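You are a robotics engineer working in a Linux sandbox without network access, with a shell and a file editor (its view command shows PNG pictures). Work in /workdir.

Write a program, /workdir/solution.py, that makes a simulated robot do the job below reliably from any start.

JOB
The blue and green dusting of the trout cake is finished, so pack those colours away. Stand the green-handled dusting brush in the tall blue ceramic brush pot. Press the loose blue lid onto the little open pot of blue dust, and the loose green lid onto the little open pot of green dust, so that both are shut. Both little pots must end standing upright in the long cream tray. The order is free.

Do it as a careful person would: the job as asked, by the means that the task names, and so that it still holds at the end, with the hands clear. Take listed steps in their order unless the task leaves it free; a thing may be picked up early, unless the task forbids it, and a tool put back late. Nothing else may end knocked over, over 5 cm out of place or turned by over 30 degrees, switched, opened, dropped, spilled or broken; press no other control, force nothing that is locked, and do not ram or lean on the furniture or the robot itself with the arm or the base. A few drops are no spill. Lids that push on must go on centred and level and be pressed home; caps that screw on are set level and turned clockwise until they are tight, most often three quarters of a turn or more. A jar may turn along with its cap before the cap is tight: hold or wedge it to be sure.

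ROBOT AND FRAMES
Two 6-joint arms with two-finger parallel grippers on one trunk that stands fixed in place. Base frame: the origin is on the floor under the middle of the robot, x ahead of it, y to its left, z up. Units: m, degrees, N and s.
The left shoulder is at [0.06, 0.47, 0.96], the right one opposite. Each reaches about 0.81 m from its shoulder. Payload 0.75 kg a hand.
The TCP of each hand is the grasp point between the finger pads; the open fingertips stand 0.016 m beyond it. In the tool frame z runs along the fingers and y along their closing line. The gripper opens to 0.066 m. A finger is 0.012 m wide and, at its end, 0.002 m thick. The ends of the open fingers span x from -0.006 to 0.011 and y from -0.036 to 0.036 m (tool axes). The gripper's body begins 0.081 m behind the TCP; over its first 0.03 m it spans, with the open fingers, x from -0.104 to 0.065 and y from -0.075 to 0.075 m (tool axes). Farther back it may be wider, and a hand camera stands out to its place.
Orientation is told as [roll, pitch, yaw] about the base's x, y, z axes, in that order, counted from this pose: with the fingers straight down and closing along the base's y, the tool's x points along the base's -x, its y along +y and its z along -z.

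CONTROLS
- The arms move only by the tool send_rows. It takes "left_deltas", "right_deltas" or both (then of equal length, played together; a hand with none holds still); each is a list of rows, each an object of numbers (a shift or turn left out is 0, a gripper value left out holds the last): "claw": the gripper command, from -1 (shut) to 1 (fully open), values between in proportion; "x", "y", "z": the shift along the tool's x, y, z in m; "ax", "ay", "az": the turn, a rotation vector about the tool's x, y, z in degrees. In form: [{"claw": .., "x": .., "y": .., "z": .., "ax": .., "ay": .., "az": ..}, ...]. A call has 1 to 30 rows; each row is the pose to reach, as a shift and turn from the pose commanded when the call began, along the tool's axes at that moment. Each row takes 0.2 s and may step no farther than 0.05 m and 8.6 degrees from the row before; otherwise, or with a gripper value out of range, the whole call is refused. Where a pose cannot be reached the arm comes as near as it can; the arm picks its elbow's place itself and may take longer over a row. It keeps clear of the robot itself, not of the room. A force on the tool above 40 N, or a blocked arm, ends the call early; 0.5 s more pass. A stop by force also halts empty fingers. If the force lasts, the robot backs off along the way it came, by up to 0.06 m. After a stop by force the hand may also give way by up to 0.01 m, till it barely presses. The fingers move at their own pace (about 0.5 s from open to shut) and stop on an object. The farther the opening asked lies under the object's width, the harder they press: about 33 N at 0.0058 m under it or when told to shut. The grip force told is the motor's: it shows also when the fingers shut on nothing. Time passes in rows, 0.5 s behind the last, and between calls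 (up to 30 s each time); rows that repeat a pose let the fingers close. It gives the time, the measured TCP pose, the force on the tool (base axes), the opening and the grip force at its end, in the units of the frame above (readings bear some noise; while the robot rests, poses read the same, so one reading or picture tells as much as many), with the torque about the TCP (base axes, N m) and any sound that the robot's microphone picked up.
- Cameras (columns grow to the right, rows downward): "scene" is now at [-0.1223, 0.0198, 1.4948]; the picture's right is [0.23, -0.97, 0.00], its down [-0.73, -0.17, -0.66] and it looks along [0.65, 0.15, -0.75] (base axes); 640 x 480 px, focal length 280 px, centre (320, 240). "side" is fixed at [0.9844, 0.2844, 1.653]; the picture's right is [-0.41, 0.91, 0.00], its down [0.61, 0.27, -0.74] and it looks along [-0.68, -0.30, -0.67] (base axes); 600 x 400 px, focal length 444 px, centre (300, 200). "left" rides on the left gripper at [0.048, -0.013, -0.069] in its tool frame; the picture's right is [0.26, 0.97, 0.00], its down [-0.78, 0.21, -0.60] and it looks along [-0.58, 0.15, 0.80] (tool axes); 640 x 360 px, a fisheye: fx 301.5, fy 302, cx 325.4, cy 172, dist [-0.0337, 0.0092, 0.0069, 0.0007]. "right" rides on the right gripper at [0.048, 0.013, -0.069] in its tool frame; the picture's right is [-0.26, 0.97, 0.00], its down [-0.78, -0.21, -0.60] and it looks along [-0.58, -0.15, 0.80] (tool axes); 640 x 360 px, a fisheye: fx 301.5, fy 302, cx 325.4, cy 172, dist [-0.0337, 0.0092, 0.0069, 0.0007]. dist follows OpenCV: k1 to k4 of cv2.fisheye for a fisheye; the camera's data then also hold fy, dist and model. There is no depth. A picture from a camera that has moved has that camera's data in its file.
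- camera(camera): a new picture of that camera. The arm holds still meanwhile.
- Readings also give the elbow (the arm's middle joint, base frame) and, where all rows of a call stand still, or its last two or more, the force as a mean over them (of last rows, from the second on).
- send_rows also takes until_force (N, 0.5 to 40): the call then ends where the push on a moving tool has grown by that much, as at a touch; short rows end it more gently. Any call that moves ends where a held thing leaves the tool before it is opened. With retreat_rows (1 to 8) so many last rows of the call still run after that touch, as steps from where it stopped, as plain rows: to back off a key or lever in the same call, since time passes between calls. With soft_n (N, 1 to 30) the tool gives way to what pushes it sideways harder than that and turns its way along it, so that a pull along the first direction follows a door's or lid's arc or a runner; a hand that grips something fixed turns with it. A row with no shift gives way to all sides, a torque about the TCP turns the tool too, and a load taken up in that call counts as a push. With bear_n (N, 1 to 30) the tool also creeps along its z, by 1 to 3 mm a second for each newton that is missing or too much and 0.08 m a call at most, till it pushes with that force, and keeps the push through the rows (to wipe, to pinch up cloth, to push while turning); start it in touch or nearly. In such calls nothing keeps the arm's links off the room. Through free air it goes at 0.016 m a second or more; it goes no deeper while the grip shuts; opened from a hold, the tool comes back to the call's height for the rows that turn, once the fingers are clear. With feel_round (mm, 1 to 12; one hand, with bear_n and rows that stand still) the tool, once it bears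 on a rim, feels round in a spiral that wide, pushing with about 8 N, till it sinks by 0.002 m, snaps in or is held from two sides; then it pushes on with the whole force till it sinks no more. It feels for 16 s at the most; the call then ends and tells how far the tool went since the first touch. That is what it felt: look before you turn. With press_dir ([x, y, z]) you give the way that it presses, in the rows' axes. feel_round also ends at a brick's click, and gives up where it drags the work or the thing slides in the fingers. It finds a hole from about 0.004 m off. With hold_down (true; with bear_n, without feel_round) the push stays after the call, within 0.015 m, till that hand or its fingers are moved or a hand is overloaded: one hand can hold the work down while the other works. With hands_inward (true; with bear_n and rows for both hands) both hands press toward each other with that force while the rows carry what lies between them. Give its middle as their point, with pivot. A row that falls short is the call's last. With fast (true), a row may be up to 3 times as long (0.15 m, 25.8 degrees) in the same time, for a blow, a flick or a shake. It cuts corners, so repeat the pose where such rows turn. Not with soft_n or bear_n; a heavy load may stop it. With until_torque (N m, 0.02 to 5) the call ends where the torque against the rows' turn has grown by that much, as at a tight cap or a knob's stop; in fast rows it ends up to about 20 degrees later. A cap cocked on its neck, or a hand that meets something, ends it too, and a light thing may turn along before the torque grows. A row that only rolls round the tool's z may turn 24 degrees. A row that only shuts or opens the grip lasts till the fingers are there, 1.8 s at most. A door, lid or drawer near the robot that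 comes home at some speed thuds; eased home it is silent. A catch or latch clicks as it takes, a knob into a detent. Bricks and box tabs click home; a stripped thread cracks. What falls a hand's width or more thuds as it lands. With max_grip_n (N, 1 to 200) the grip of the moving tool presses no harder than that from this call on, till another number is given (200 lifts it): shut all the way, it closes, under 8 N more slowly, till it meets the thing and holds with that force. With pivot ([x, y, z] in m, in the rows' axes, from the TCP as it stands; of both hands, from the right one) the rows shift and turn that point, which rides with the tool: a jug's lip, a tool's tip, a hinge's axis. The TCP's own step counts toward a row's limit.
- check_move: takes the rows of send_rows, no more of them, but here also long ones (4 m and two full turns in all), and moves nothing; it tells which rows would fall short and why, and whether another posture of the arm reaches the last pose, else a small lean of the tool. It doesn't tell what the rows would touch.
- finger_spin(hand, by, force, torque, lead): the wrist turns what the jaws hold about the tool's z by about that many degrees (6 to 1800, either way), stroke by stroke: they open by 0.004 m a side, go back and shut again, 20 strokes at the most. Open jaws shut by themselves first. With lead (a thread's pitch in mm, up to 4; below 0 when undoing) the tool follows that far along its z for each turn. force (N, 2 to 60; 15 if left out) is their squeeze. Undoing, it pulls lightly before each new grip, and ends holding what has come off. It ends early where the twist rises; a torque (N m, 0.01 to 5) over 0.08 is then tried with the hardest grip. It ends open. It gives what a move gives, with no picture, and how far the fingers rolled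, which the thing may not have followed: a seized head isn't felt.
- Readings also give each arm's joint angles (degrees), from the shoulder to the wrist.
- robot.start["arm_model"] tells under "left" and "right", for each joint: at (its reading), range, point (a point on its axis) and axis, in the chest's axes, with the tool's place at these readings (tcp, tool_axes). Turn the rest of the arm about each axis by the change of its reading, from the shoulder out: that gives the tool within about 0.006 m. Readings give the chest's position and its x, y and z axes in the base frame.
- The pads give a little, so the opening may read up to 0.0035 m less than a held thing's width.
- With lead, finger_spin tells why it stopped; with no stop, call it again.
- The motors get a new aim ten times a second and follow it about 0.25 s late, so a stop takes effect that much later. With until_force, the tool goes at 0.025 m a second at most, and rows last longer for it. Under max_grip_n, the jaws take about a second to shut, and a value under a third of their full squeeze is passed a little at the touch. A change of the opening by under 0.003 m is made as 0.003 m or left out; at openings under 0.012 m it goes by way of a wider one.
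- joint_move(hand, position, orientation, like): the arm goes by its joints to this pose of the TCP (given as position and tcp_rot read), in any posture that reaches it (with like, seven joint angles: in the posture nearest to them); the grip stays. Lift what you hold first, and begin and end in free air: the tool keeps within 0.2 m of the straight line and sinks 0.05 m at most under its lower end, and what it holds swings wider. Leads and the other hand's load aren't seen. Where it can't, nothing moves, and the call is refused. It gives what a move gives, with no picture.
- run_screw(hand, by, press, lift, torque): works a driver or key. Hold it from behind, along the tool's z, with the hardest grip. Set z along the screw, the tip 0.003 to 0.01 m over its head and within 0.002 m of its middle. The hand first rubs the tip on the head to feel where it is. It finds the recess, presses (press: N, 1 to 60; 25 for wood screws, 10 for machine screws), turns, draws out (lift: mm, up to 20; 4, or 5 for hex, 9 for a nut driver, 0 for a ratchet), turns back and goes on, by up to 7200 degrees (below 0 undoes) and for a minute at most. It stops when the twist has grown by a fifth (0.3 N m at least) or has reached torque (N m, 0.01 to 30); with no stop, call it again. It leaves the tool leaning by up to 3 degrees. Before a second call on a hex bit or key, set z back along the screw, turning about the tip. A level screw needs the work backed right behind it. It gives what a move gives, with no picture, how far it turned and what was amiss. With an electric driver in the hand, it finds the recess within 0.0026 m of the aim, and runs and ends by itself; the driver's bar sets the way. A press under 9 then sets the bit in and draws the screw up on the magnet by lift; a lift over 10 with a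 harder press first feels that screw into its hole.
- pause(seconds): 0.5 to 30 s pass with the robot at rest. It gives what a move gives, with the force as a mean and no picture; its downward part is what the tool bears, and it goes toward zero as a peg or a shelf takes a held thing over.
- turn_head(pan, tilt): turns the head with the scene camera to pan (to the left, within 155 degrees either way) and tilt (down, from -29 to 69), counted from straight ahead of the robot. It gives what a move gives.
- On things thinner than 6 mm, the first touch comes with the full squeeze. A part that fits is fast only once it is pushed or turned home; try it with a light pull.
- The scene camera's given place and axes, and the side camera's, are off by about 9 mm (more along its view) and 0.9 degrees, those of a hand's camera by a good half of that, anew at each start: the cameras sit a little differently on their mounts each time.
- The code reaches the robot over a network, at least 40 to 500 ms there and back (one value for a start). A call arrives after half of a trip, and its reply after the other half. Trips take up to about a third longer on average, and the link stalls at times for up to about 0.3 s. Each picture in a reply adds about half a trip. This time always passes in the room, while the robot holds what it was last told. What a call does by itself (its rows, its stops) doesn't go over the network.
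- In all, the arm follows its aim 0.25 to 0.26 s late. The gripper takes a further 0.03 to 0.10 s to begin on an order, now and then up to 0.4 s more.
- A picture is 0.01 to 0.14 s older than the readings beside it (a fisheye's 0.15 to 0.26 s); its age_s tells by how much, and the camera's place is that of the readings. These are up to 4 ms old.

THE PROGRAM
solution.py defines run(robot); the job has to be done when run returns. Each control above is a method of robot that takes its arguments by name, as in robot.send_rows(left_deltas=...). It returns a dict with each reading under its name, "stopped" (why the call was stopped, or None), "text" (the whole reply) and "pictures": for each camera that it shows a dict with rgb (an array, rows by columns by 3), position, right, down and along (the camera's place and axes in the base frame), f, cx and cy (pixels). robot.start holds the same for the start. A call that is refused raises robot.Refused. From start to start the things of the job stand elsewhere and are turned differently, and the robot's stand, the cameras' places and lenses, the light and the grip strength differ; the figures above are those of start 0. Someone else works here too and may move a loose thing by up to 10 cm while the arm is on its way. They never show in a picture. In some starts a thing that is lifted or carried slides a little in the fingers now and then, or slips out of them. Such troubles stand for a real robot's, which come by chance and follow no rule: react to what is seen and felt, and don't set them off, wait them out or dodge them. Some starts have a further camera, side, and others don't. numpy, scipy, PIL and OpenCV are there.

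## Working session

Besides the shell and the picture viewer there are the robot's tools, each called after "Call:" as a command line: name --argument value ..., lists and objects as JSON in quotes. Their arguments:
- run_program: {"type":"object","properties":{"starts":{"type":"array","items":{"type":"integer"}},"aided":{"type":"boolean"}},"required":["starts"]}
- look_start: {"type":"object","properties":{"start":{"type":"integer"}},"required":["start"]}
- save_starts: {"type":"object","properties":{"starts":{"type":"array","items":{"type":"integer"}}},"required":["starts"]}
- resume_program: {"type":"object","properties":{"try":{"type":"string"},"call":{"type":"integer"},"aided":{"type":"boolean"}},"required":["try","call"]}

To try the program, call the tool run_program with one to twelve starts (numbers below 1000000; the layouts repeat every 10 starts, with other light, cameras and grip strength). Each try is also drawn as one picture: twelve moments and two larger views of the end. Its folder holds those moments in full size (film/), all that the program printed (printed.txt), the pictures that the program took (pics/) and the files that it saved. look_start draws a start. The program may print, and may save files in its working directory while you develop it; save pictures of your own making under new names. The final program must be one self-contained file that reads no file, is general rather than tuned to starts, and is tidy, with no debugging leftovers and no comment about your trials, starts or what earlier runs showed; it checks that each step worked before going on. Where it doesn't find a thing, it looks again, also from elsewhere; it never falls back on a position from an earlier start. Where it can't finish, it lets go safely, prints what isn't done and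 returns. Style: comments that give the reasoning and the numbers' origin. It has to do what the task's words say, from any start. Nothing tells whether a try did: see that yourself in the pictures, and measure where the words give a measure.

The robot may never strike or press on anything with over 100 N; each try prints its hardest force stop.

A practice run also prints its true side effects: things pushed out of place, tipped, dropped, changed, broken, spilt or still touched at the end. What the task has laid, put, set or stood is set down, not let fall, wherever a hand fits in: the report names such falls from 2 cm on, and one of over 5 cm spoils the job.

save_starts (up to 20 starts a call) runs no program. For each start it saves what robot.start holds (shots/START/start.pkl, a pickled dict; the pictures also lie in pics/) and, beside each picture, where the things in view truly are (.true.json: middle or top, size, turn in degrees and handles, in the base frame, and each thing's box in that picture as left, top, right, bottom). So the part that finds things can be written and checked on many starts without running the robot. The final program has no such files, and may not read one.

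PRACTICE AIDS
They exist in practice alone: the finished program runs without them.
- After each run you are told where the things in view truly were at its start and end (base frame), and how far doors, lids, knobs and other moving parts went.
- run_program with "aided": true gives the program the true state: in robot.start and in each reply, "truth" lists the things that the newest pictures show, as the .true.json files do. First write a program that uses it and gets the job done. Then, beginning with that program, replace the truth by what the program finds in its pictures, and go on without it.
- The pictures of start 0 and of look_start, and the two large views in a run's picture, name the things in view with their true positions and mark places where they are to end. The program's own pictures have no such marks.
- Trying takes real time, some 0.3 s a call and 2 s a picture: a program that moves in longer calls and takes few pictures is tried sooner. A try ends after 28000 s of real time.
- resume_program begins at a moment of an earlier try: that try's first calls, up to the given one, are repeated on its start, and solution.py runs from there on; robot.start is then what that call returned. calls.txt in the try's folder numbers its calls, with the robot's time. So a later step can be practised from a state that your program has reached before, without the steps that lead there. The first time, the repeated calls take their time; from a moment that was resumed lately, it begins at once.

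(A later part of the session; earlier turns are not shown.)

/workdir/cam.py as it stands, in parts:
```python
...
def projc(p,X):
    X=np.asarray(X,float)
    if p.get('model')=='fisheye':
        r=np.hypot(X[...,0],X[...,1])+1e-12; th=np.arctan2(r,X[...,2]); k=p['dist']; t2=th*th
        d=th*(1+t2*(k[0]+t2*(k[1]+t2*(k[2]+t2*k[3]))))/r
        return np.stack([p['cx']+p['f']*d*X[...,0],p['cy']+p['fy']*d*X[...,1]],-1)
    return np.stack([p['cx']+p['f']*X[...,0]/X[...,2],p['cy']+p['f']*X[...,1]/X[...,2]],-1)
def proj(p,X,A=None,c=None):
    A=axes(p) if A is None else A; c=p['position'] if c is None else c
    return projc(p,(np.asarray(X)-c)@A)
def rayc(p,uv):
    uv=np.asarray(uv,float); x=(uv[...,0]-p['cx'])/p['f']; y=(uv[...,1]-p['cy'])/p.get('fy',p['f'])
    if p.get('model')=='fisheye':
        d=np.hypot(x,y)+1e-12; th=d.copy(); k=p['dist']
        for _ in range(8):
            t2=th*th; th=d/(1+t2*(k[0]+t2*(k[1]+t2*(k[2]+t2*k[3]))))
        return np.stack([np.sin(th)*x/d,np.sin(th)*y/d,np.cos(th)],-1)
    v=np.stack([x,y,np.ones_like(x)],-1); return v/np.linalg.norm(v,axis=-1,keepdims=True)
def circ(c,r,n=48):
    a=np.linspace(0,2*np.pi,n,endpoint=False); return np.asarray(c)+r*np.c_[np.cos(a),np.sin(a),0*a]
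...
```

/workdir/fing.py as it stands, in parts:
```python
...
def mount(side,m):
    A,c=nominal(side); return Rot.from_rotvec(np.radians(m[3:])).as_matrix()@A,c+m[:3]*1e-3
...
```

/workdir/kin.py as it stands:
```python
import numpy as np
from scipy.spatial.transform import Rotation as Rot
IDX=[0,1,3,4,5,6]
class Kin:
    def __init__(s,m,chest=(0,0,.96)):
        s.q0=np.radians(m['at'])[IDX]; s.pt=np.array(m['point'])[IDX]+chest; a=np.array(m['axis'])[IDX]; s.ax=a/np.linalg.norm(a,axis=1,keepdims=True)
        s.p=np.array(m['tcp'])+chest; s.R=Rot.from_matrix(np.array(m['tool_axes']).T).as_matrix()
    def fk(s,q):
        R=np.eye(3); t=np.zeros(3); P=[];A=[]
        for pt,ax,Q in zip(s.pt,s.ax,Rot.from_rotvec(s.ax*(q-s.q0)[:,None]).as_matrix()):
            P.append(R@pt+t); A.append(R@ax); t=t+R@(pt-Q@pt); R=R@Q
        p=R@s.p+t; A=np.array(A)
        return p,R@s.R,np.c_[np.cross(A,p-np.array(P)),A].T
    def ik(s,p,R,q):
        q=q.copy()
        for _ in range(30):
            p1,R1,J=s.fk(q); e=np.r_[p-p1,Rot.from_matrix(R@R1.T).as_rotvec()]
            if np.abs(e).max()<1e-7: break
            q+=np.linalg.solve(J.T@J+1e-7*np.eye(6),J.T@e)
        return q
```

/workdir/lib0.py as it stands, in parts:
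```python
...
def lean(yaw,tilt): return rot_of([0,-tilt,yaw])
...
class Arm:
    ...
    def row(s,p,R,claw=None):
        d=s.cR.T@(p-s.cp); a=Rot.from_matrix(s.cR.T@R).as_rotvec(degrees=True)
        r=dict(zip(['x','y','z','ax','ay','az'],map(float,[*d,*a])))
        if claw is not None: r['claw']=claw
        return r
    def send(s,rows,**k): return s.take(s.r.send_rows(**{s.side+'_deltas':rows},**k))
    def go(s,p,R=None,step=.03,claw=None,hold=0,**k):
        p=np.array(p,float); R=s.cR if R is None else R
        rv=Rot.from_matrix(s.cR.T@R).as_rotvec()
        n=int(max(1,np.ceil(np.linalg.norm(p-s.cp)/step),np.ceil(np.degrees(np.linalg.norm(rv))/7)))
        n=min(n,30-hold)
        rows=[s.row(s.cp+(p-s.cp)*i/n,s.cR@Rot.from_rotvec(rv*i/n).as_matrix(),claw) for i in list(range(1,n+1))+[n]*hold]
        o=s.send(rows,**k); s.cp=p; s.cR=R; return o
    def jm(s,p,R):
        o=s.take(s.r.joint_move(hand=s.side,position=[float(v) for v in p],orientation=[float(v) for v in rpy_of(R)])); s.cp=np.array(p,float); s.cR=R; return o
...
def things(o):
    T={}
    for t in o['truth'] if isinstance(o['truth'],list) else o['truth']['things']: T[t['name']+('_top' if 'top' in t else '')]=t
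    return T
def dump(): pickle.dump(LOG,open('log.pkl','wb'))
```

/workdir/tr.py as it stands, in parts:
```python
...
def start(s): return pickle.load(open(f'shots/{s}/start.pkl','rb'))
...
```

View /workdir/pics/m.png

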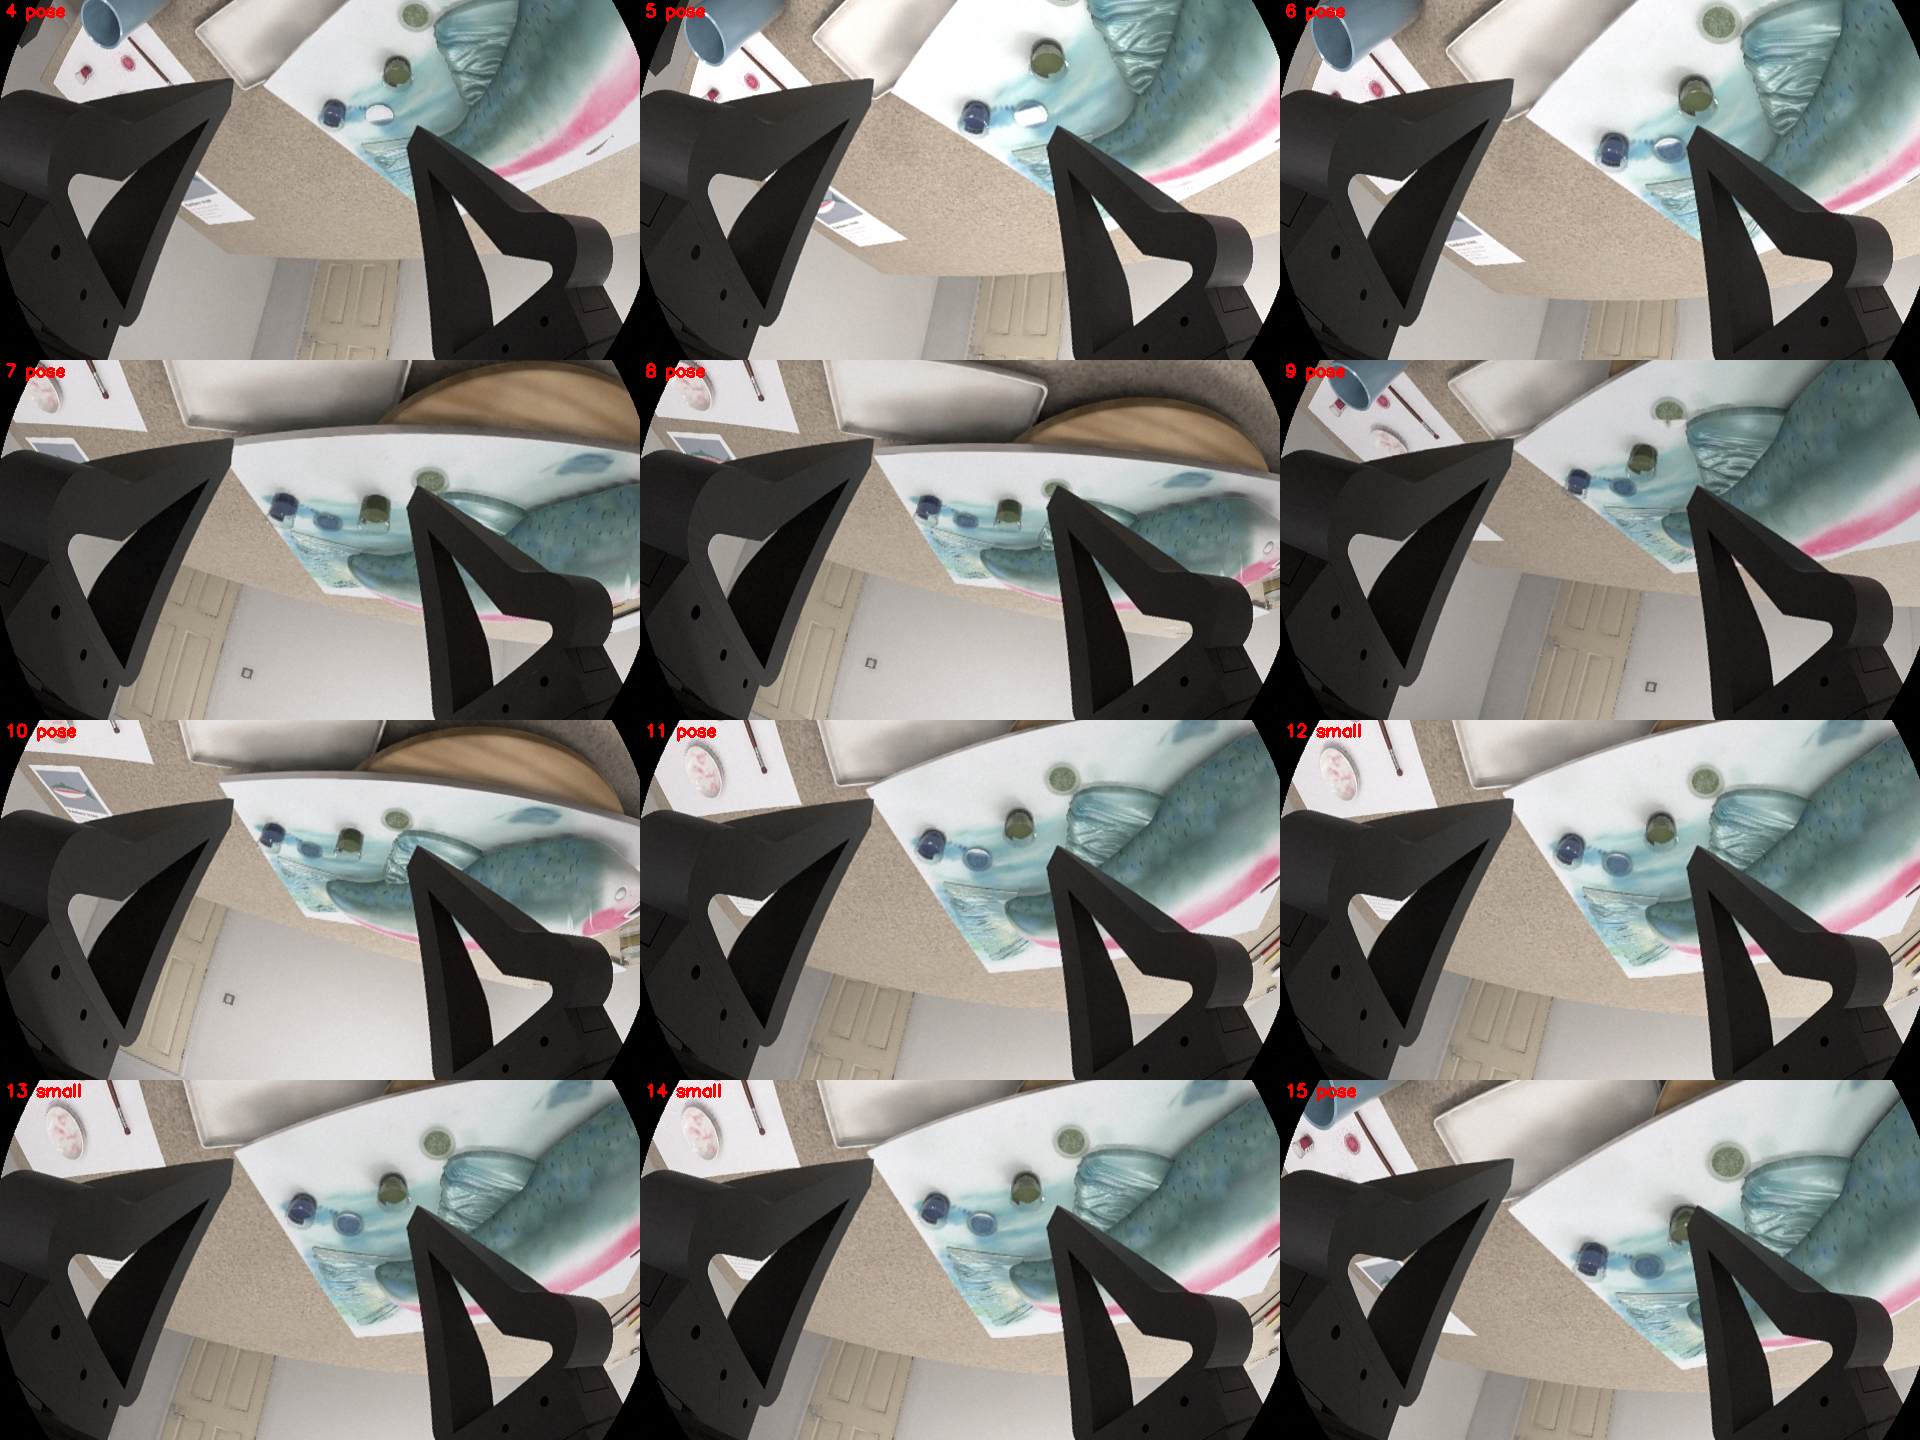

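```bash
cd /workdir; cat > ba.py <<'E'
import sys
from fing import *; from lib0 import things; from kin import *
from scipy.sparse import lil_matrix
g,MM=pickle.load(open('mounts.pkl','rb'))
s=int(sys.argv[1]); side=sys.argv[2]
L=pickle.load(open(f'runs/004_start{s}/log.pkl','rb')); L=[L[0]]+L[4:]
T={}
for l in L: T.update(things(l))
Am,cm=mount(side,MM[s,side]); N=len(L)
A0=np.array([l['R']@Am for l in L]); C0=np.array([l['p']+l['R']@cm for l in L])
med=np.median([l['pic']['rgb'].max(2) for l in L],0); mask=cv2.erode((med>85).astype(np.uint8),np.ones((13,13)))
sift=cv2.SIFT_create(2500,contrastThreshold=.012); F=[]
for l in L:
    gr=cv2.cvtColor(l['pic']['rgb'],cv2.COLOR_RGB2GRAY); k,d=sift.detectAndCompute(gr,mask); uv=np.array([x.pt for x in k])-.25
    d=np.sqrt(d/d.sum(1,keepdims=True)); F.append((uv,d,rayc(l['pic'],uv)))
par={}
def find(a):
    while par.setdefault(a,a)!=a: a=par[a]
    return a
for i in range(N):
    for j in range(i):
        S=F[i][1]@F[j][1].T; b=S.argmax(1); o=np.sort(S,1)[:,-2:]; ok=(np.sqrt(2-2*np.minimum(o[:,1],1))<.8*np.sqrt(2-2*o[:,0]))&(S.argmax(0)[b]==np.arange(len(b)))
        a=np.where(ok)[0]; b=b[a]
        ri=F[i][2][a]; rj=F[j][2][b]
        if len(a)<15: continue
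        E,inl=cv2.findEssentialMat(ri[:,:2]/ri[:,2:],rj[:,:2]/rj[:,2:],np.eye(3),cv2.RANSAC,.999,1/300)
        if inl is None or inl.sum()<14: continue
        for x,y in zip(a[inl[:,0]>0],b[inl[:,0]>0]): par[find((i,x))]=find((j,y))
tr={}
for a in list(par): tr.setdefault(find(a),[]).append(a)
tr=[t for t in tr.values() if len(t)>=4 and len({a[0] for a in t})==len(t)]
obs=[];P=[]
for t in tr:
    d=np.array([A0[i]@F[i][2][x] for i,x in t]); c=C0[[i for i,_ in t]]
    if np.ptp(c,axis=0).max()<.04: continue
    cand=c[0]+d[0]*np.geomspace(.1,4,60)[:,None]; v=cand[:,None]-c; v/=np.linalg.norm(v,axis=2,keepdims=True)
    obs+=[(i,len(P),*F[i][0][x]) for i,x in t]; P.append(cand[(v*d).sum((1,2)).argmax()])
# anchors: lid discs
nf=len(P); anc=[]
for name,sg in(('green pot lid',-1),('blue pot lid',1)):
    c=np.array(T[name]['centre'][:2]+[T['cake board']['foot_top_z'][1]+.0042])
    for i,l in enumerate(L):
        lg=np.log(cv2.GaussianBlur(l['pic']['rgb'].astype(np.float32),(0,0),.7)+5); I=-lg[...,2 if sg<0 else 1]
        cc=c.copy()
        for st,n in((.001,22),(.0001,10)):
            D=cc+np.stack(np.meshgrid(*[np.arange(-n,n+1)*st]*2,[0]),-1).reshape(-1,3)
            f=lambda r:(lambda u:map_coordinates(I,[u[...,1],u[...,0]],order=1,mode='nearest'))(proj(l['pic'],D[:,None]+circ([0,0,0],r,32),A0[i],C0[i]))
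            e=f(.0114)-f(.013); k=np.clip(e,-.1,.15 if st>.0005 else 1).mean(1).argmax(); cc=D[k]
        if (e[k]>.04).mean()>.95: obs+=[(i,len(P),*proj(l['pic'],cc,A0[i],C0[i]))]*2
    anc.append(c); P.append(c)
obs=np.array(obs); ci=obs[:,0].astype(int); pi=obs[:,1].astype(int); P=np.array(P); print(N,len(P),len(obs),np.bincount(ci),(pi>=nf).sum())
zc=T['brush pot']['foot_top_z'][0]; pl=np.array([],int)
def res(x):
    d=x[:6*N].reshape(-1,6); X=x[6*N:].reshape(-1,3); A=Rot.from_rotvec(d[:,3:]).as_matrix()@A0
    r=projc(L[0]['pic'],np.einsum('ni,nij->nj',X[pi]-(C0+d[:,:3])[ci],A[ci]))-obs[:,2:]
    return np.r_[r.ravel(),(d/[.03,.03,.03,.2,.2,.2]).ravel(),((X[nf:]-anc)/.0003).ravel(),(X[pl,2]-zc)/.002]
from scipy.optimize._numdiff import approx_derivative
from scipy.sparse.linalg import spsolve; import scipy.sparse as sp
x=np.r_[np.zeros(6*N),P.ravel()]
for rnd in range(2):
    S=lil_matrix((len(res(x)),len(x)),dtype=int); k=np.arange(len(obs))
    for a in range(2):
        for b in range(6): S[2*k+a,6*ci+b]=1
        for b in range(3): S[2*k+a,6*N+3*pi+b]=1
    o=2*len(obs); S[o+np.arange(6*N),np.arange(6*N)]=1; o+=6*N; S[o+np.arange(6),6*N+3*nf+np.arange(6)]=1; o+=6
    if len(pl): S[o+np.arange(len(pl)),6*N+3*pl+2]=1
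    for it in range(25):
        r=res(x); w=1/(1+(r/max(.6,20*.6**it*(rnd==0)))**2); w[2*len(obs):o]=1; w[o:]=1/(1+(r[o:]/max(1,10*.6**it))**2)
        J=approx_derivative(res,x,method='2-point',sparsity=S); H=J.T@sp.diags(w)@J
        x=x-spsolve((H+sp.diags(H.diagonal()*1e-3*.5**it+1e-3)).tocsc(),J.T@(w*r))
    X=x[6*N:].reshape(-1,3); print('median res',np.median(abs(r[:2*len(obs)])))
    c=np.where((abs(X[:,2]-zc)<.03)&(np.linalg.norm(X-anc[0],axis=1)<.7))[0]; best=[]
    for _ in range(3000):
        t=X[np.random.choice(c,3,replace=False)]; n=np.cross(t[1]-t[0],t[2]-t[0]); n/=np.linalg.norm(n)+1e-12; i=c[abs((X[c]-t[0])@n)<.002]
        if len(i)>len(best) and abs(n[2])>.99: best=i; bn=n
    pl=best; print(len(c),len(pl),bn,np.median(X[pl,2]-zc))
d=x[:6*N].reshape(-1,6); A=Rot.from_rotvec(d[:,3:]).as_matrix()@A0; C=C0+d[:,:3]
K=Kin(pickle.load(open(f'runs/004_start{s}/model.pkl','rb'))[side]); out=[]
for l,a,c in zip(L,A,C):
    R=a@Am.T; p=c-R@cm; q=K.ik(l['p'],l['R'],np.radians(l['q'])[IDX])
    out.append(dict(q=q,qt=K.ik(p,R,q),dp=p-l['p'],dr=Rot.from_matrix(R@l['R'].T).as_rotvec(),R=l['R'],p=l['p'],A=a,C=c,tag=l['tag'],J=K.fk(q)[2]))
pickle.dump(out,open(f'ba{s}.pkl','wb'))
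for o in out[:20]: print(o['tag'][:2],np.degrees(o['q']).round(0),(o['dp']*1e3).round(1),np.degrees(o['dr']).round(1),np.degrees(o['qt']-o['q']).round(1))
E
time python3 ba.py 0 left; python3 ba.py 2 right;  python3 ba.py 4 left
```

```text
45 1621 13852 [327 354 373 419 180 186 191 179 391 398 355 422 364 163 392 279 243 389 255 383 402 388 416 271 393 139 174 420 235 336 359 323 384 391 419 393 340 389 250 305 244 184 151 137 166] 78
median res 0.17180993125846555
803 569 [-0.021 -0.031  0.999] -0.003612126713177788
median res 0.17414661271033083
803 597 [-0.003 -0.002 -1.   ] 8.24564207224654e-06
cl [ 24.  14.  60.   0. 106.   0.] [-3.1 -1.5  3. ] [-5.   1.5  2.4] [-2.1 -1.   0.9  5.4 -0.6  1.7]
po [ 21.  14.  55.   7.  96. -19.] [-2.9 -0.4  5.6] [-5.4  1.5  1.8] [-2.2 -1.   1.   5.6 -0.7  1.6]
po [ 21.  22.  51.   7.  94. -25.] [-2.3  0.8  5.7] [-5.5  1.7  2.2] [-2.2 -1.1  1.2  5.6 -0.7  1.6]
po [ 24.  22.  54.   3.  94. -17.] [-2.1  0.2  4.4] [-5.3  1.8  2.5] [-2.1 -1.   1.2  5.4 -0.8  1.6]
po [ 40.   0.  93. -17.  63.  35.] [-4.6  1.7 -1.8] [-5.4  3.   3.7] [-1.9 -1.   0.9  5.3 -0.6  1.9]
po [ 48.  -2.  91. -23.  70.  47.] [-6.6  1.1 -4.9] [-5.   3.5  3.2] [-1.7 -1.1  1.2  5.1 -0.8  2.1]
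po [ 18.  -7.  93.   8.  68. -18.] [-2.2 -0.7  5.7] [-6.1  1.5  3.3] [-2.3 -0.9  0.7  5.6 -0.4  1.5]
po [ 45.  -8.  97. -24.  65.  46.] [-6.1  1.2 -4.4] [-5.3  3.4  3.2] [-1.8 -0.9  0.8  5.3 -0.4  2. ]
po [29. 18. 53. -4. 95. 13.] [-3.3 -0.3  2.1] [-5.2  2.   2. ] [-2.1 -1.1  1.4  5.5 -0.9  1.7]
sm [29. 19. 54. -4. 95. 12.] [-3.7 -0.2  2.6] [-5.3  2.   2.1] [-2.  -1.2  1.4  5.5 -0.8  1.8]
sm [30. 19. 52. -4. 95. 13.] [-3.6 -0.3  2.3] [-5.1  2.1  2.1] [-2.  -1.2  1.4  5.4 -0.8  1.8]
sm [30. 19. 53. -4. 95. 13.] [-3.5 -0.2  2.3] [-5.2  2.   2. ] [-2.  -1.2  1.5  5.4 -1.   1.7]
po [27. 16. 67.  1. 85. -3.] [-2.5 -0.1  3.4] [-5.4  2.1  3.2] [-2.2 -0.9  1.   5.5 -0.7  1.7]
po [ 31. -10. 107.  -6.  50.  10.] [-2.9  2.   1.6] [-5.9  2.5  4.3] [-2.  -1.   0.9  5.4 -0.6  1.8]
po [25. 12. 62.  3. 88. -8.] [-3.2 -0.4  4. ] [-5.5  1.9  2.2] [-2.1 -1.1  1.2  5.5 -0.8  1.6]
po [30. 27. 48. -6. 95. 28.] [-2.9  0.4  1.7] [-5.2  2.1  2.3] [-2.  -1.2  1.6  5.4 -1.   1.8]
po [27.  5. 87.  1. 66. -3.] [-1.9  0.8  3.8] [-5.8  2.2  3.9] [-2.2 -0.9  0.8  5.6 -0.5  1.6]
po [ 28.  25.  40.  -0. 105.   1.] [-3.   0.3  3.3] [-5.   1.8  1.5] [-2.  -1.4  1.9  5.4 -1.1  1.7]
po [31. 17. 70. -8. 76. 22.] [-3.1  1.2  0.8] [-5.6  2.3  3.2] [-2.1 -1.1  1.2  5.5 -0.9  1.7]
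po [ 22.  21.  47.   2. 102. -13.] [-2.7  0.   4.4] [-5.2  1.5  1.8] [-2.2 -1.1  1.2  5.5 -0.8  1.7]
45 1837 16376 [428 376 354 463 271 408 300 254 351 334 305 358 312 283 419 394 473 323 317 414 397 452 439 314 298 355 290 224 371 283 468 489 468 469 239 416 272 411 406 362 242 376 400 382 416] 102
median res 0.1904787391236198
1080 833 [0.003 0.008 1.   ] 0.0026735579608450077
median res 0.19293003006127663
1081 862 [-0.001 -0.002 -1.   ] 1.5975857688477202e-05
cl [ -4.  15.  60.   0. 107.   0.] [-0.8  0.5  0.5] [ 1.  -0.3  2.8] [-0.4 -0.3  0.4  0.9 -0.2 -2.9]
po [ 3. -9. 82. -8. 92. 23.] [-0.3  0.8 -0.7] [0.1 0.3 2.7] [-0.4 -0.1  0.2  0.9 -0.2 -3. ]
po [ 1. -2. 83. -7. 86. 27.] [-0.7  0.4 -0.1] [0.2 0.2 2.6] [-0.4 -0.2  0.2  0.9 -0.1 -3. ]
po [-3. -2. 86. -4. 85. 19.] [-0.7  1.  -0.3] [0.3 0.  2.6] [-0.3 -0.2  0.3  0.8 -0.2 -2.9]
po [-12.   8.  71.   6.  93. -32.] [-1.2  0.2  0.3] [ 0.4 -0.5  2.7] [-0.4 -0.3  0.4  0.9 -0.2 -3. ]
po [ -6.   1.  69.   0. 106.  -3.] [-1.   0.3  0.1] [ 0.7 -0.3  2.8] [-0.5 -0.3  0.4  1.  -0.2 -3. ]
po [-27. -20. 112.  20.  65. -42.] [-0.4  1.5 -0.3] [-0.8 -0.7  2.2] [-0.2 -0.3  0.5  0.7 -0.3 -2.9]
po [-38. -23. 111.  26.  75. -55.] [-0.2  2.2 -0.4] [-1.  -1.   2.2] [-0.  -0.5  0.7  0.6 -0.5 -2.8]
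po [  5. -26. 110.  -9.  71.  21.] [-0.3  1.3 -0.6] [-0.5  0.3  2.3] [-0.2 -0.1  0.1  0.7 -0.1 -2.7]
sm [  6. -26. 110. -10.  71.  22.] [-0.1  1.4 -0.8] [-0.4  0.3  2.4] [-0.2 -0.   0.1  0.7 -0.1 -2.7]
sm [  8. -25. 110. -10.  71.  24.] [-0.5  1.1 -0.7] [-0.5  0.3  2.3] [-0.2 -0.1  0.2  0.7 -0.2 -2.7]
sm [  8. -24. 109. -11.  72.  24.] [-0.3  1.3 -0.7] [-0.5  0.3  2.4] [-0.2 -0.1  0.2  0.7 -0.2 -2.7]
po [-14.  -3.  94.   5.  77. -21.] [-0.6  0.9  0.3] [ 0.1 -0.3  2.5] [-0.3 -0.2  0.2  0.7 -0.  -2.8]
po [-29. -20. 114.  23.  64. -47.] [-0.5  1.5 -0.2] [-1.  -0.9  2.1] [-0.1 -0.4  0.6  0.7 -0.4 -2.8]
po [-1.  6. 82. -4. 84. 24.] [-0.2  1.   0. ] [0.4 0.1 2.6] [-0.2 -0.1  0.   0.8 -0.  -2.9]
po [ -8.  -1.  88.   3.  81. -12.] [-0.5  0.8  0.1] [ 0.2 -0.3  2.6] [-0.3 -0.2  0.3  0.9 -0.2 -2.9]
po [-7. -7. 95. -1. 80.  3.] [-0.5  1.2 -0.2] [ 0.3 -0.1  2.6] [-0.3 -0.1  0.2  1.  -0.1 -3. ]
po [-12.   5.  73.   6.  93. -31.] [-0.8  0.2  0.3] [ 0.3 -0.5  2.7] [-0.4 -0.2  0.3  0.9 -0.1 -3. ]
po [-14. -32. 125.   7.  54. -13.] [-0.1  1.8 -0.3] [-0.9 -0.1  2. ] [ 0.1 -0.1  0.2  0.4 -0.2 -2.3]
po [ -5. -11.  88.  -3.  84.   9.] [-0.9  0.9 -0.7] [-0.1 -0.1  2.6] [-0.4 -0.3  0.5  0.9 -0.3 -2.9]
45 2137 18905 [581 416 477 597 300 496 318 297 399 414 360 385 369 283 524 405 565 335 341 477 523 517 518 297 350 374 281 257 451 327 558 577 509 576 265 466 324 444 380 429 284 466 463 467 463] 98
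median res 0.15365850948226978
1189 902 [-0.004 -0.003 -1.   ] 0.0024539931852521346
median res 0.15558696391119042
1189 953 [-0.     0.001  1.   ] 2.0666693540838388e-05
cl [ 20.  15.  60.   0. 107.   0.] [0.6 0.7 1.3] [ 1.9  0.1 -2.9] [ 0.7  0.8 -1.4 -1.9  1.3 -2.7]
po [ 17.  -3.  73.   7.  93. -20.] [0.5 0.8 0. ] [ 2.6 -0.4 -2.7] [ 0.9  0.6 -1.  -2.   1.  -2.5]
po [ 17.   4.  74.   7.  89. -25.] [ 0.4  0.7 -0.2] [ 2.5 -0.4 -3. ] [ 0.8  0.6 -0.9 -1.9  1.  -2.6]
po [ 21.   4.  76.   3.  89. -17.] [0.7 0.8 0.3] [ 2.5 -0.3 -3.1] [ 0.8  0.7 -1.1 -1.9  1.1 -2.6]
po [28. 15. 59. -5. 98. 31.] [ 0.4 -0.2  1.2] [ 2.5 -0.3 -2.8] [ 0.9  0.7 -1.2 -2.1  1.1 -2.7]
po [ 23.   9.  57.  -0. 111.   4.] [0.1 0.  1.4] [ 2.1 -0.1 -2.7] [ 0.9  0.7 -1.3 -2.   1.2 -2.6]
po [ 41. -14. 105. -19.  65.  40.] [ 1.5 -0.1  1.7] [ 3.4 -0.8 -2.9] [ 0.9  0.5 -0.6 -2.1  0.9 -2.6]
po [ 51. -15. 103. -25.  74.  52.] [ 2.  -0.5  2.2] [ 3.2 -1.  -2.7] [ 0.9  0.6 -0.6 -2.   0.8 -2.7]
po [ 13. -21. 104.   8.  72. -19.] [-0.   1.  -0.1] [ 3.  -0.4 -3. ] [ 1.   0.4 -0.7 -2.   0.9 -2.5]
sm [ 13. -21. 105.   9.  72. -19.] [ 0.   1.3 -0.4] [ 3.1 -0.3 -3. ] [ 1.   0.4 -0.6 -2.1  0.9 -2.4]
sm [ 10. -21. 104.   9.  73. -21.] [-0.1  1.3 -0.3] [ 3.  -0.3 -3. ] [ 0.9  0.4 -0.6 -2.   0.9 -2.5]
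sm [ 10. -20. 104.   9.  72. -21.] [-0.1  1.3 -0.2] [ 3.  -0.2 -3.1] [ 0.9  0.4 -0.7 -2.   0.9 -2.5]
po [30.  4. 83. -5. 80. 20.] [1.  0.2 0.6] [ 2.7 -0.4 -3.2] [ 0.8  0.6 -0.8 -2.   1.  -2.6]
po [ 43. -14. 107. -22.  64.  43.] [ 1.7 -0.7  1.9] [ 3.4 -0.9 -2.8] [ 0.9  0.6 -0.7 -2.1  1.  -2.5]
po [ 18.  12.  73.   4.  88. -23.] [0.5 0.8 0.5] [ 2.3 -0.1 -3.2] [ 0.7  0.6 -1.1 -1.9  1.2 -2.6]
po [25.  4. 81. -3. 84. 13.] [0.9 0.6 0.9] [ 2.6 -0.3 -3.2] [ 0.8  0.6 -0.9 -1.9  1.  -2.7]
po [24.  0. 85.  1. 83. -2.] [0.8 0.9 0.3] [ 2.5 -0.4 -3.2] [ 0.8  0.5 -0.8 -1.9  0.9 -2.7]
po [28. 11. 63. -6. 96. 30.] [ 0.3 -0.1  1.4] [ 2.5 -0.2 -2.8] [ 0.9  0.6 -1.1 -2.   1.2 -2.6]
po [ 30. -25. 118.  -7.  54.  13.] [1.2 0.2 0.2] [ 3.5 -0.8 -3. ] [ 0.9  0.5 -0.6 -2.1  0.8 -2.5]
po [22. -4. 80.  3. 86. -8.] [0.6 0.7 0.2] [ 2.8 -0.5 -2.8] [ 0.9  0.6 -0.9 -2.   1.  -2.5]
real	1m7.401s
user	1m40.032s
sys	0m1.497s
```

```bash
cd /workdir
cat > sc.py <<'E'
import sys,time
from fing import *; from lib0 import things; from kin import *
g,MM=pickle.load(open('mounts.pkl','rb'))
for s,side in((0,'left'),(2,'right'),(4,'left')):
    O=pickle.load(open(f'ba{s}.pkl','rb')); K=Kin(pickle.load(open(f'runs/004_start{s}/model.pkl','rb'))[side])
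    def cam(q,x):
        p,R,_=K.fk(q+np.radians(x[:6])); A,c=mount(side,MM[s,side]+x[6:12]); return R@A,p+R@c
    def res(x):
        r=[]
        for o in O:
            A,c=cam(o['q'],x); r.append(np.r_[(c+A[:,2]*.1-o['C']-o['A'][:,2]*.1)*1e3+x[12:],Rot.from_matrix(A@o['A'].T).as_rotvec(degrees=True)*3])
        return np.r_[np.ravel(r),x[6:12]/[1,1,1,.3,.3,.3]*.5,x[12:]]
    f=least_squares(res,np.zeros(15)); print(s,f.x,'\n  res',f.fun[:-9].reshape(-1,6).std(0)/[1,1,1,3,3,3]); xt=f.x
    L=pickle.load(open(f'runs/004_start{s}/log.pkl','rb')); L=[L[0]]+L[4:]
    med=np.median([l['pic']['rgb'].max(2) for l in L],0); mask=cv2.erode((med>85).astype(np.uint8),np.ones((13,13)))
    sift=cv2.SIFT_create(1500,contrastThreshold=.012); F=[]
    for l in L:
        k,d=sift.detectAndCompute(cv2.cvtColor(l['pic']['rgb'],cv2.COLOR_RGB2GRAY),mask); F.append((rayc(l['pic'],np.array([x.pt for x in k])-.25),np.sqrt(d/d.sum(1,keepdims=True))))
    for sub in (range(0,8),range(12,20),range(23,31),range(34,42),range(0,45,3)):
        sub=list(sub); I=[];Jx=[];RA=[];RB=[]
        for a,i in enumerate(sub):
            for b,j in enumerate(sub[:a]):
                S=F[i][1]@F[j][1].T; m=S.argmax(1); o=np.sort(S,1)[:,-2:]; ok=((1-o[:,1])<.6*(1-o[:,0]))&(S.argmax(0)[m]==np.arange(len(m)))
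                I+=[a]*ok.sum(); Jx+=[b]*ok.sum(); RA.append(F[i][0][ok]); RB.append(F[j][0][m[ok]])
        RA=np.concatenate(RA);RB=np.concatenate(RB)
        def ep(x,sg):
            cs=[cam(O[i]['q'],x) for i in sub]; A=np.array([c[0] for c in cs]); C=np.array([c[1] for c in cs])
            a=np.einsum('nij,nj->ni',A[I],RA); b=np.einsum('nij,nj->ni',A[Jx],RB); t=C[I]-C[Jx]
            na=np.cross(t,a); nb=np.cross(t,b); e=(na*b).sum(1)/np.sqrt((na**2).sum(1)+(nb**2).sum(1)+1e-12)*300/sg
            return np.r_[e/np.sqrt(1+e*e/4)*.4,x/np.r_[[3]*6,.4,.4,.4,.12,.12,.12]]
        x=np.zeros(12)
        for sg in(8,3,1,.5): f=least_squares(ep,x,args=(sg,),max_nfev=10); x=f.x
        x[0]=xt[0]; E=np.array([np.r_[(lambda a,b:(a[1]+a[0][:,2]*.1-b[1]-b[0][:,2]*.1)*1e3)(cam(o['q'],x),cam(o['q'],xt)),Rot.from_matrix(cam(o['q'],x)[0]@cam(o['q'],xt)[0].T).as_rotvec(degrees=True)] for o in O])
        print('  n',len(RA),(x[1:6]-xt[1:6]).round(2),'mean',E.mean(0).round(2),'std',E.std(0).round(2))
E
python3 sc.py
```

```text
0 [-1.942 -0.348  0.259  5.469 -0.487  1.757  1.494  0.877 -1.09  -0.022 -0.105 -0.091 -0.988  0.782  0.089] 
  res [0.288 0.215 0.346 0.044 0.062 0.062]
  n 2188 [ 0.34 -0.01  0.08 -0.2   0.18] mean [ 2.21 -2.66 -2.97 -0.06  0.31  0.02] std [0.32 0.15 0.45 0.02 0.01 0.03]
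  n 2857 [ 0.95 -0.18  0.1  -0.1   0.31] mean [ 3.5  -3.03 -7.31  0.23  0.83  0.18] std [0.33 0.21 0.83 0.05 0.05 0.01]
  n 2701 [ 0.55 -0.23  0.06 -0.1   0.13] mean [ 2.93 -2.65 -3.43  0.03  0.27  0.03] std [0.25 0.13 0.63 0.02 0.01 0.02]
  n 2590 [ 0.73 -0.05  0.08 -0.24  0.43] mean [ 3.29 -2.88 -6.19  0.05  0.63  0.29] std [0.32 0.19 0.7  0.04 0.05 0.04]
  n 12472 [ 0.6  -0.17  0.12 -0.04  0.16] mean [ 2.46 -2.42 -4.14  0.11  0.59  0.04] std [0.22 0.13 0.57 0.03 0.02 0.01]
2 [-0.604 -0.294  0.17   0.733 -0.017 -3.113  0.469  0.871  0.708 -0.18   0.024 -0.057  0.82   0.956 -0.217] 
  res [0.23  0.394 0.293 0.051 0.068 0.037]
  n 2363 [-0.38  0.29 -0.05 -0.17 -0.02] mean [-0.92 -0.63  1.69 -0.15 -0.3  -0.04] std [0.26 0.25 0.3  0.03 0.02 0.03]
  n 2515 [-0.08  0.05 -0.08 -0.06 -0.26] mean [-0.21 -1.    0.91 -0.21 -0.03  0.16] std [0.23 0.03 0.08 0.04 0.02 0.02]
  n 2305 [-0.33  0.02 -0.05  0.01  0.05] mean [-0.97 -0.83  2.84 -0.15 -0.32 -0.12] std [0.28 0.17 0.24 0.04 0.02 0.01]
  n 2665 [ 0.22  0.04 -0.18 -0.1  -0.27] mean [ 0.69 -1.39 -0.95 -0.25  0.27  0.17] std [0.31 0.13 0.2  0.03 0.02 0.03]
  n 9460 [-0.02 -0.12 -0.18  0.06 -0.15] mean [-0.28 -1.49  1.56 -0.29 -0.01  0.04] std [0.21 0.06 0.12 0.02 0.02 0.02]
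4 [ 0.683  0.294 -0.256 -1.836  0.684 -2.742  0.482 -0.393 -1.171 -0.103 -0.03   0.024  1.507 -1.187  0.445] 
  res [0.216 0.218 0.339 0.043 0.05  0.04 ]
  n 3560 [-0.13  0.35  0.14 -0.22 -0.06] mean [ 0.29 -0.28 -2.73 -0.24  0.22 -0.12] std [0.17 0.32 0.06 0.03 0.02 0.04]
  n 2893 [-0.18  0.12  0.06  0.07 -0.02] mean [-0.33  0.14 -0.64 -0.17  0.13 -0.06] std [0.24 0.32 0.11 0.02 0.03 0.02]
  n 2907 [0.37 0.01 0.12 0.09 0.02] mean [ 1.16 -0.58 -3.81  0.02  0.6  -0.01] std [0.22 0.18 0.29 0.05 0.04 0.02]
  n 3523 [ 0.04  0.27  0.06 -0.15 -0.11] mean [ 0.55  0.34 -3.11  0.03  0.34 -0.09] std [0.21 0.2  0.05 0.03 0.01 0.02]
  n 12822 [0.24 0.   0.11 0.11 0.04] mean [ 1.16 -0.46 -3.58 -0.04  0.5   0.02] std [0.29 0.3  0.25 0.03 0.04 0.02]
```

```bash
cd /workdir; cat > e3.py <<'E'
def run(robot):
    a=Arm(robot,'left'); K=Kin(robot.start['arm_model']['left'])
    a.jm([.56,.15,1.06],lean(-33,30))
    def q():
        q0=np.radians(a.o['left_joint angles'])[IDX]; p,R,J=K.fk(q0); W=np.r_[[1/1e-4]*3,[1/np.radians(.1)]*3]
        e=np.r_[a.p-p,Rot.from_matrix(a.R@R.T).as_rotvec()]
        return q0+np.linalg.lstsq(np.r_[J*W[:,None],np.eye(6)/np.radians(.1)],np.r_[e*W,np.zeros(6)],rcond=None)[0]
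    qc=K.ik(a.cp,a.cR,q())
    def goq(qs):
        P=[K.fk(x)[:2] for x in qs]; a.send([a.row(*p) for p in P]); a.cp,a.cR=P[-1]
    for j,pre in ((0,1),(1,-3),(2,-2),(3,1),(4,1.5)):
        e=np.eye(6)[j]*np.radians(1)
        qc=qc+e*pre; goq([qc]); q0=q(); out=[]
        for k in range(22):
            qc=qc+e*.05*np.sign(pre); goq([qc]); out.append(np.degrees(q()-q0)[j])
        print(j,'on',np.round(out,2).tolist(),np.degrees(q()-q0).round(2)); out=[]
        for k in range(24):
            qc=qc-e*(.15 if j==1 else .08)*np.sign(pre); goq([qc]); out.append(np.degrees(q()-q0)[j])
        print(j,'back',np.round(out,2).tolist(),np.degrees(qc-q()).round(2))
    rng=np.random.default_rng(0); amp=np.radians([.6,1.4,1.,.7,.8,.7])
    for k in range(10):
        qc=qc+np.radians(rng.uniform(-.3,.3,6))
        goq([qc+amp*(1-i/14)*(-1)**i for i in range(14) for _ in range(2)]+[qc]); print('dither',np.degrees(qc-q()).round(2),((a.p-a.cp)*1e3).round(1))
E
cat lib0.py kin.py e3.py > solution.py
```

```text
(no output)
```

Call:
run_program --starts '[7]' --aided true

```text
start 7: the program ran to its end; ended at 247 s after 246 calls; force stops 0; side effects: none; picture: runs/005_start7/film.png
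truly, at the start (base frame, m): dusting brush middle [0.42, 0.216, 0.911], turned 0.0 degrees; brush pot middle [0.418, 0.079, 0.957], turned 87.0 degrees; blue dust pot middle [0.662, 0.235, 0.967], turned 54.0 degrees; pot tray top [0.663, 0.177, 0.908], turned 12.0 degrees; green dust pot middle [0.629, 0.323, 0.967], turned 28.0 degrees; green pot lid middle [0.579, 0.357, 0.955], turned 87.0 degrees; pink dust pot middle [0.43, -0.197, 0.919], turned 107.0 degrees; trout cake middle [0.67, 0.47, 0.992], turned 112.0 degrees; work sheet middle [0.511, -0.175, 0.905], its own corners [[0.661, -0.372, 0.905], [0.651, 0.028, 0.905], [0.361, 0.021, 0.905], [0.371, -0.379, 0.905]], 100% lying open
truly, at the end (base frame, m): dusting brush middle [0.42, 0.216, 0.911], turned 0.0 degrees; brush pot middle [0.418, 0.079, 0.957], turned 87.0 degrees; blue dust pot middle [0.662, 0.235, 0.967], turned 54.0 degrees; pot tray top [0.663, 0.177, 0.908], turned 12.0 degrees; green dust pot middle [0.629, 0.323, 0.967], turned 28.0 degrees; pot tray middle [0.663, 0.177, 0.912], turned 12.0 degrees; blue pot lid middle [0.686, 0.282, 0.955], turned 87.0 degrees; flat brush middle [0.498, -0.025, 0.908], turned -87.0 degrees; green pot lid middle [0.579, 0.357, 0.955], turned 87.0 degrees; pink pot lid middle [0.48, -0.074, 0.907], turned 87.0 degrees; mixing dish middle [0.566, -0.163, 0.912], turned 87.0 degrees; work sheet middle [0.511, -0.175, 0.905], its own corners [[0.661, -0.372, 0.905], [0.651, 0.028, 0.905], [0.361, 0.021, 0.905], [0.371, -0.379, 0.905]], 100% lying open; cake board middle [0.682, 0.472, 0.947], turned 112.0 degrees; wooden turntable middle [0.636, 0.495, 0.932], turned to -0.0 degrees (shut 0.0, open 360.0); pink dust pot middle [0.43, -0.197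, 0.919], turned 107.0 degrees; trout cake middle [0.67, 0.47, 0.992], turned 112.0 degrees
truly, parts that move: wooden turntable turns from 0 (shut) to 360 (open) degrees: -0 at the start, -0 to -0 on the way, -0 at the end
0.33, 0.42, 0.42, 0.54, 0.55, 0.68, 0.71, 0.71, 0.76, 0.91, 0.9, 0.91, 0.93, 1.03, 1.08] [ 1.08 -0.01  0.16 -0.2  -0.34 -0.06]
0 back [1.09, 1.09, 1.1, 1.03, 1.0, 1.0, 0.89, 0.84, 0.66, 0.53, 0.54, 0.45, 0.39, 0.31, 0.23, 0.12, 0.05, 0.04, -0.09, -0.09, -0.29, -0.29, -0.37, -0.38] [-0.28 -0.38 -0.64  0.09  0.1  -0.25]
1 on [-0.02, 0.01, 0.01, 0.01, -0.11, -0.28, -0.25, -0.31, -0.31, -0.31, -0.31, -0.31, -0.34, -0.38, -0.76, -0.79, -0.79, -0.79, -0.73, -0.74, -1.16, -1.16] [-0.04 -1.16 -0.58  0.03  0.35 -0.07]
1 back [-1.18, -1.18, -1.18, -1.16, -1.19, -1.18, -1.19, -1.18, -1.19, -1.19, -1.22, -1.19, -1.19, -1.22, -1.22, -1.23, -1.15, -1.15, -0.9, -0.88, -0.87, -0.52, -0.43, 0.16] [-0.11 -0.49 -0.57  0.16 -0.   -0.33]
2 on [-0.23, -0.65, -0.7, -0.7, -0.7, -0.56, -0.58, -0.59, -0.61, -0.72, -0.72, -0.99, -1.29, -1.29, -1.29, -1.49, -1.73, -1.71, -1.71, -1.72, -1.72, -1.81] [-0.01  0.27 -1.81  0.19  0.18  0.  ]
2 back [-1.81, -1.81, -1.81, -1.73, -1.73, -1.74, -1.74, -1.35, -1.23, -1.08, -1.08, -1.08, -1.08, -0.95, -0.98, -0.98, -0.96, -0.73, -0.42, -0.42, -0.42, -0.38, -0.38, -0.17] [-0.11 -0.75  0.04  0.16  0.06 -0.33]
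3 on [0.09, 0.09, 0.09, 0.07, 0.06, 0.06, 0.28, 0.27, 0.31, 0.5, 0.5, 0.5, 0.5, 1.1, 1.1, 1.1, 1.1, 1.1, 1.42, 1.42, 1.42, 1.42] [ 0.07 -0.02  0.29  1.42 -0.19 -0.27]
3 back [1.42, 1.42, 1.42, 1.42, 1.49, 1.4, 1.4, 1.4, 1.4, 0.71, 0.77, 0.79, 0.79, 0.79, 0.79, 0.42, 0.42, 0.28, 0.28, 0.3, 0.3, 0.31, 0.3, 0.05] [-0.06 -0.87  0.06 -0.31 -0.01  0.06]
4 on [0.05, 0.07, 0.07, 0.07, 0.07, 1.07, 1.14, 1.09, 1.09, 1.15, 1.15, 1.15, 1.15, 1.15, 1.1, 1.46, 1.47, 1.58, 1.58, 1.58, 1.58, 1.58] [ 0.   -0.03  0.18 -0.1   1.58 -0.02]
4 back [1.58, 1.58, 1.58, 1.58, 1.7, 1.69, 1.84, 1.84, 1.28, 1.21, 1.21, 1.21, 1.21, 1.2, 1.21, 1.21, 0.28, 0.26, 0.26, 0.26, 0.26, 0.48, 0.48, -0.13] [ 0.03 -0.88 -0.22 -0.16 -0.03  0.16]
dither [ 0.06 -1.95  0.23 -0.36 -0.41  0.23] [  2.1  -2.  -19.3]
dither [ 0.01 -1.57 -0.02 -0.08  0.07  0.01] [  2.5  -1.8 -16.3]
dither [ 0.03 -1.66 -0.21  0.11 -0.02 -0.27] [  2.5  -0.8 -18.7]
dither [ 0.13 -2.06  0.53 -0.33 -0.27  0.2 ] [  3.7  -2.1 -18.1]
dither [ 0.02 -2.49  0.57 -0.24 -0.74  0.2 ] [  2.7  -2.4 -23.1]
dither [ 0.15 -1.69 -0.09 -0.09 -0.05  0.22] [  3.1  -0.5 -18.2]
dither [ 0.02 -2.02  0.12 -0.28  0.15  0.13] [  3.3  -2.9 -19.8]
dither [ 0.07 -2.2   0.02 -0.05 -0.08 -0.17] [  3.5  -1.6 -22.7]
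dither [ 0.01 -1.92  0.38 -0.19 -0.54  0.07] [  1.9  -1.9 -18.1]
dither [ 0.06 -1.99 -0.03 -0.2  -0.15  0.19] [  2.6  -1.7 -21. ]
```

```bash
cd /workdir; cat > e4.py <<'E'
def run(robot):
    a=Arm(robot,'left'); K=Kin(robot.start['arm_model']['left'])
    p=np.array([.56,.15,1.03]); a.jm(p+[0,0,.04],lean(-33,30)); u=np.array([np.cos(np.radians(-33)),np.sin(np.radians(-33)),0]); v=np.cross([0,0,1],u); B=np.array([u,v,[0,0,1]])
    def D(): 
        q=np.radians(a.o['left_joint angles'])[IDX]; return np.degrees(K.ik(a.cp,a.cR,q)-q).round(1).tolist()
    for name,off,step in(('vert',[0,0,.03],.01),('vertslow',[0,0,.03],.002),('diag',[-.01,.01,.03],.01),('diagback',[.01,.01,.03],.004)):
        for k in range(10):
            t=p+(u+v)*.0003*max(0,k-3)
            a.go(t+np.array(off)@B); a.go(t,step=step); print(name,k,(B@(a.p-t)*1e3).round(1).tolist(),D(),a.o['left_joint angles'])
    for k in range(6):
        a.go(a.cp,hold=3); print('still',(B@(a.p-t)*1e3).round(1).tolist(),D(),a.f)
    for k in range(12):
        a.go(a.cp-[0,0,.002]); print('down',(B@(a.p-a.cp)*1e3).round(1).tolist(),D(),a.f)
E
cat lib0.py kin.py e4.py > solution.py
```

```text
(no output)
```

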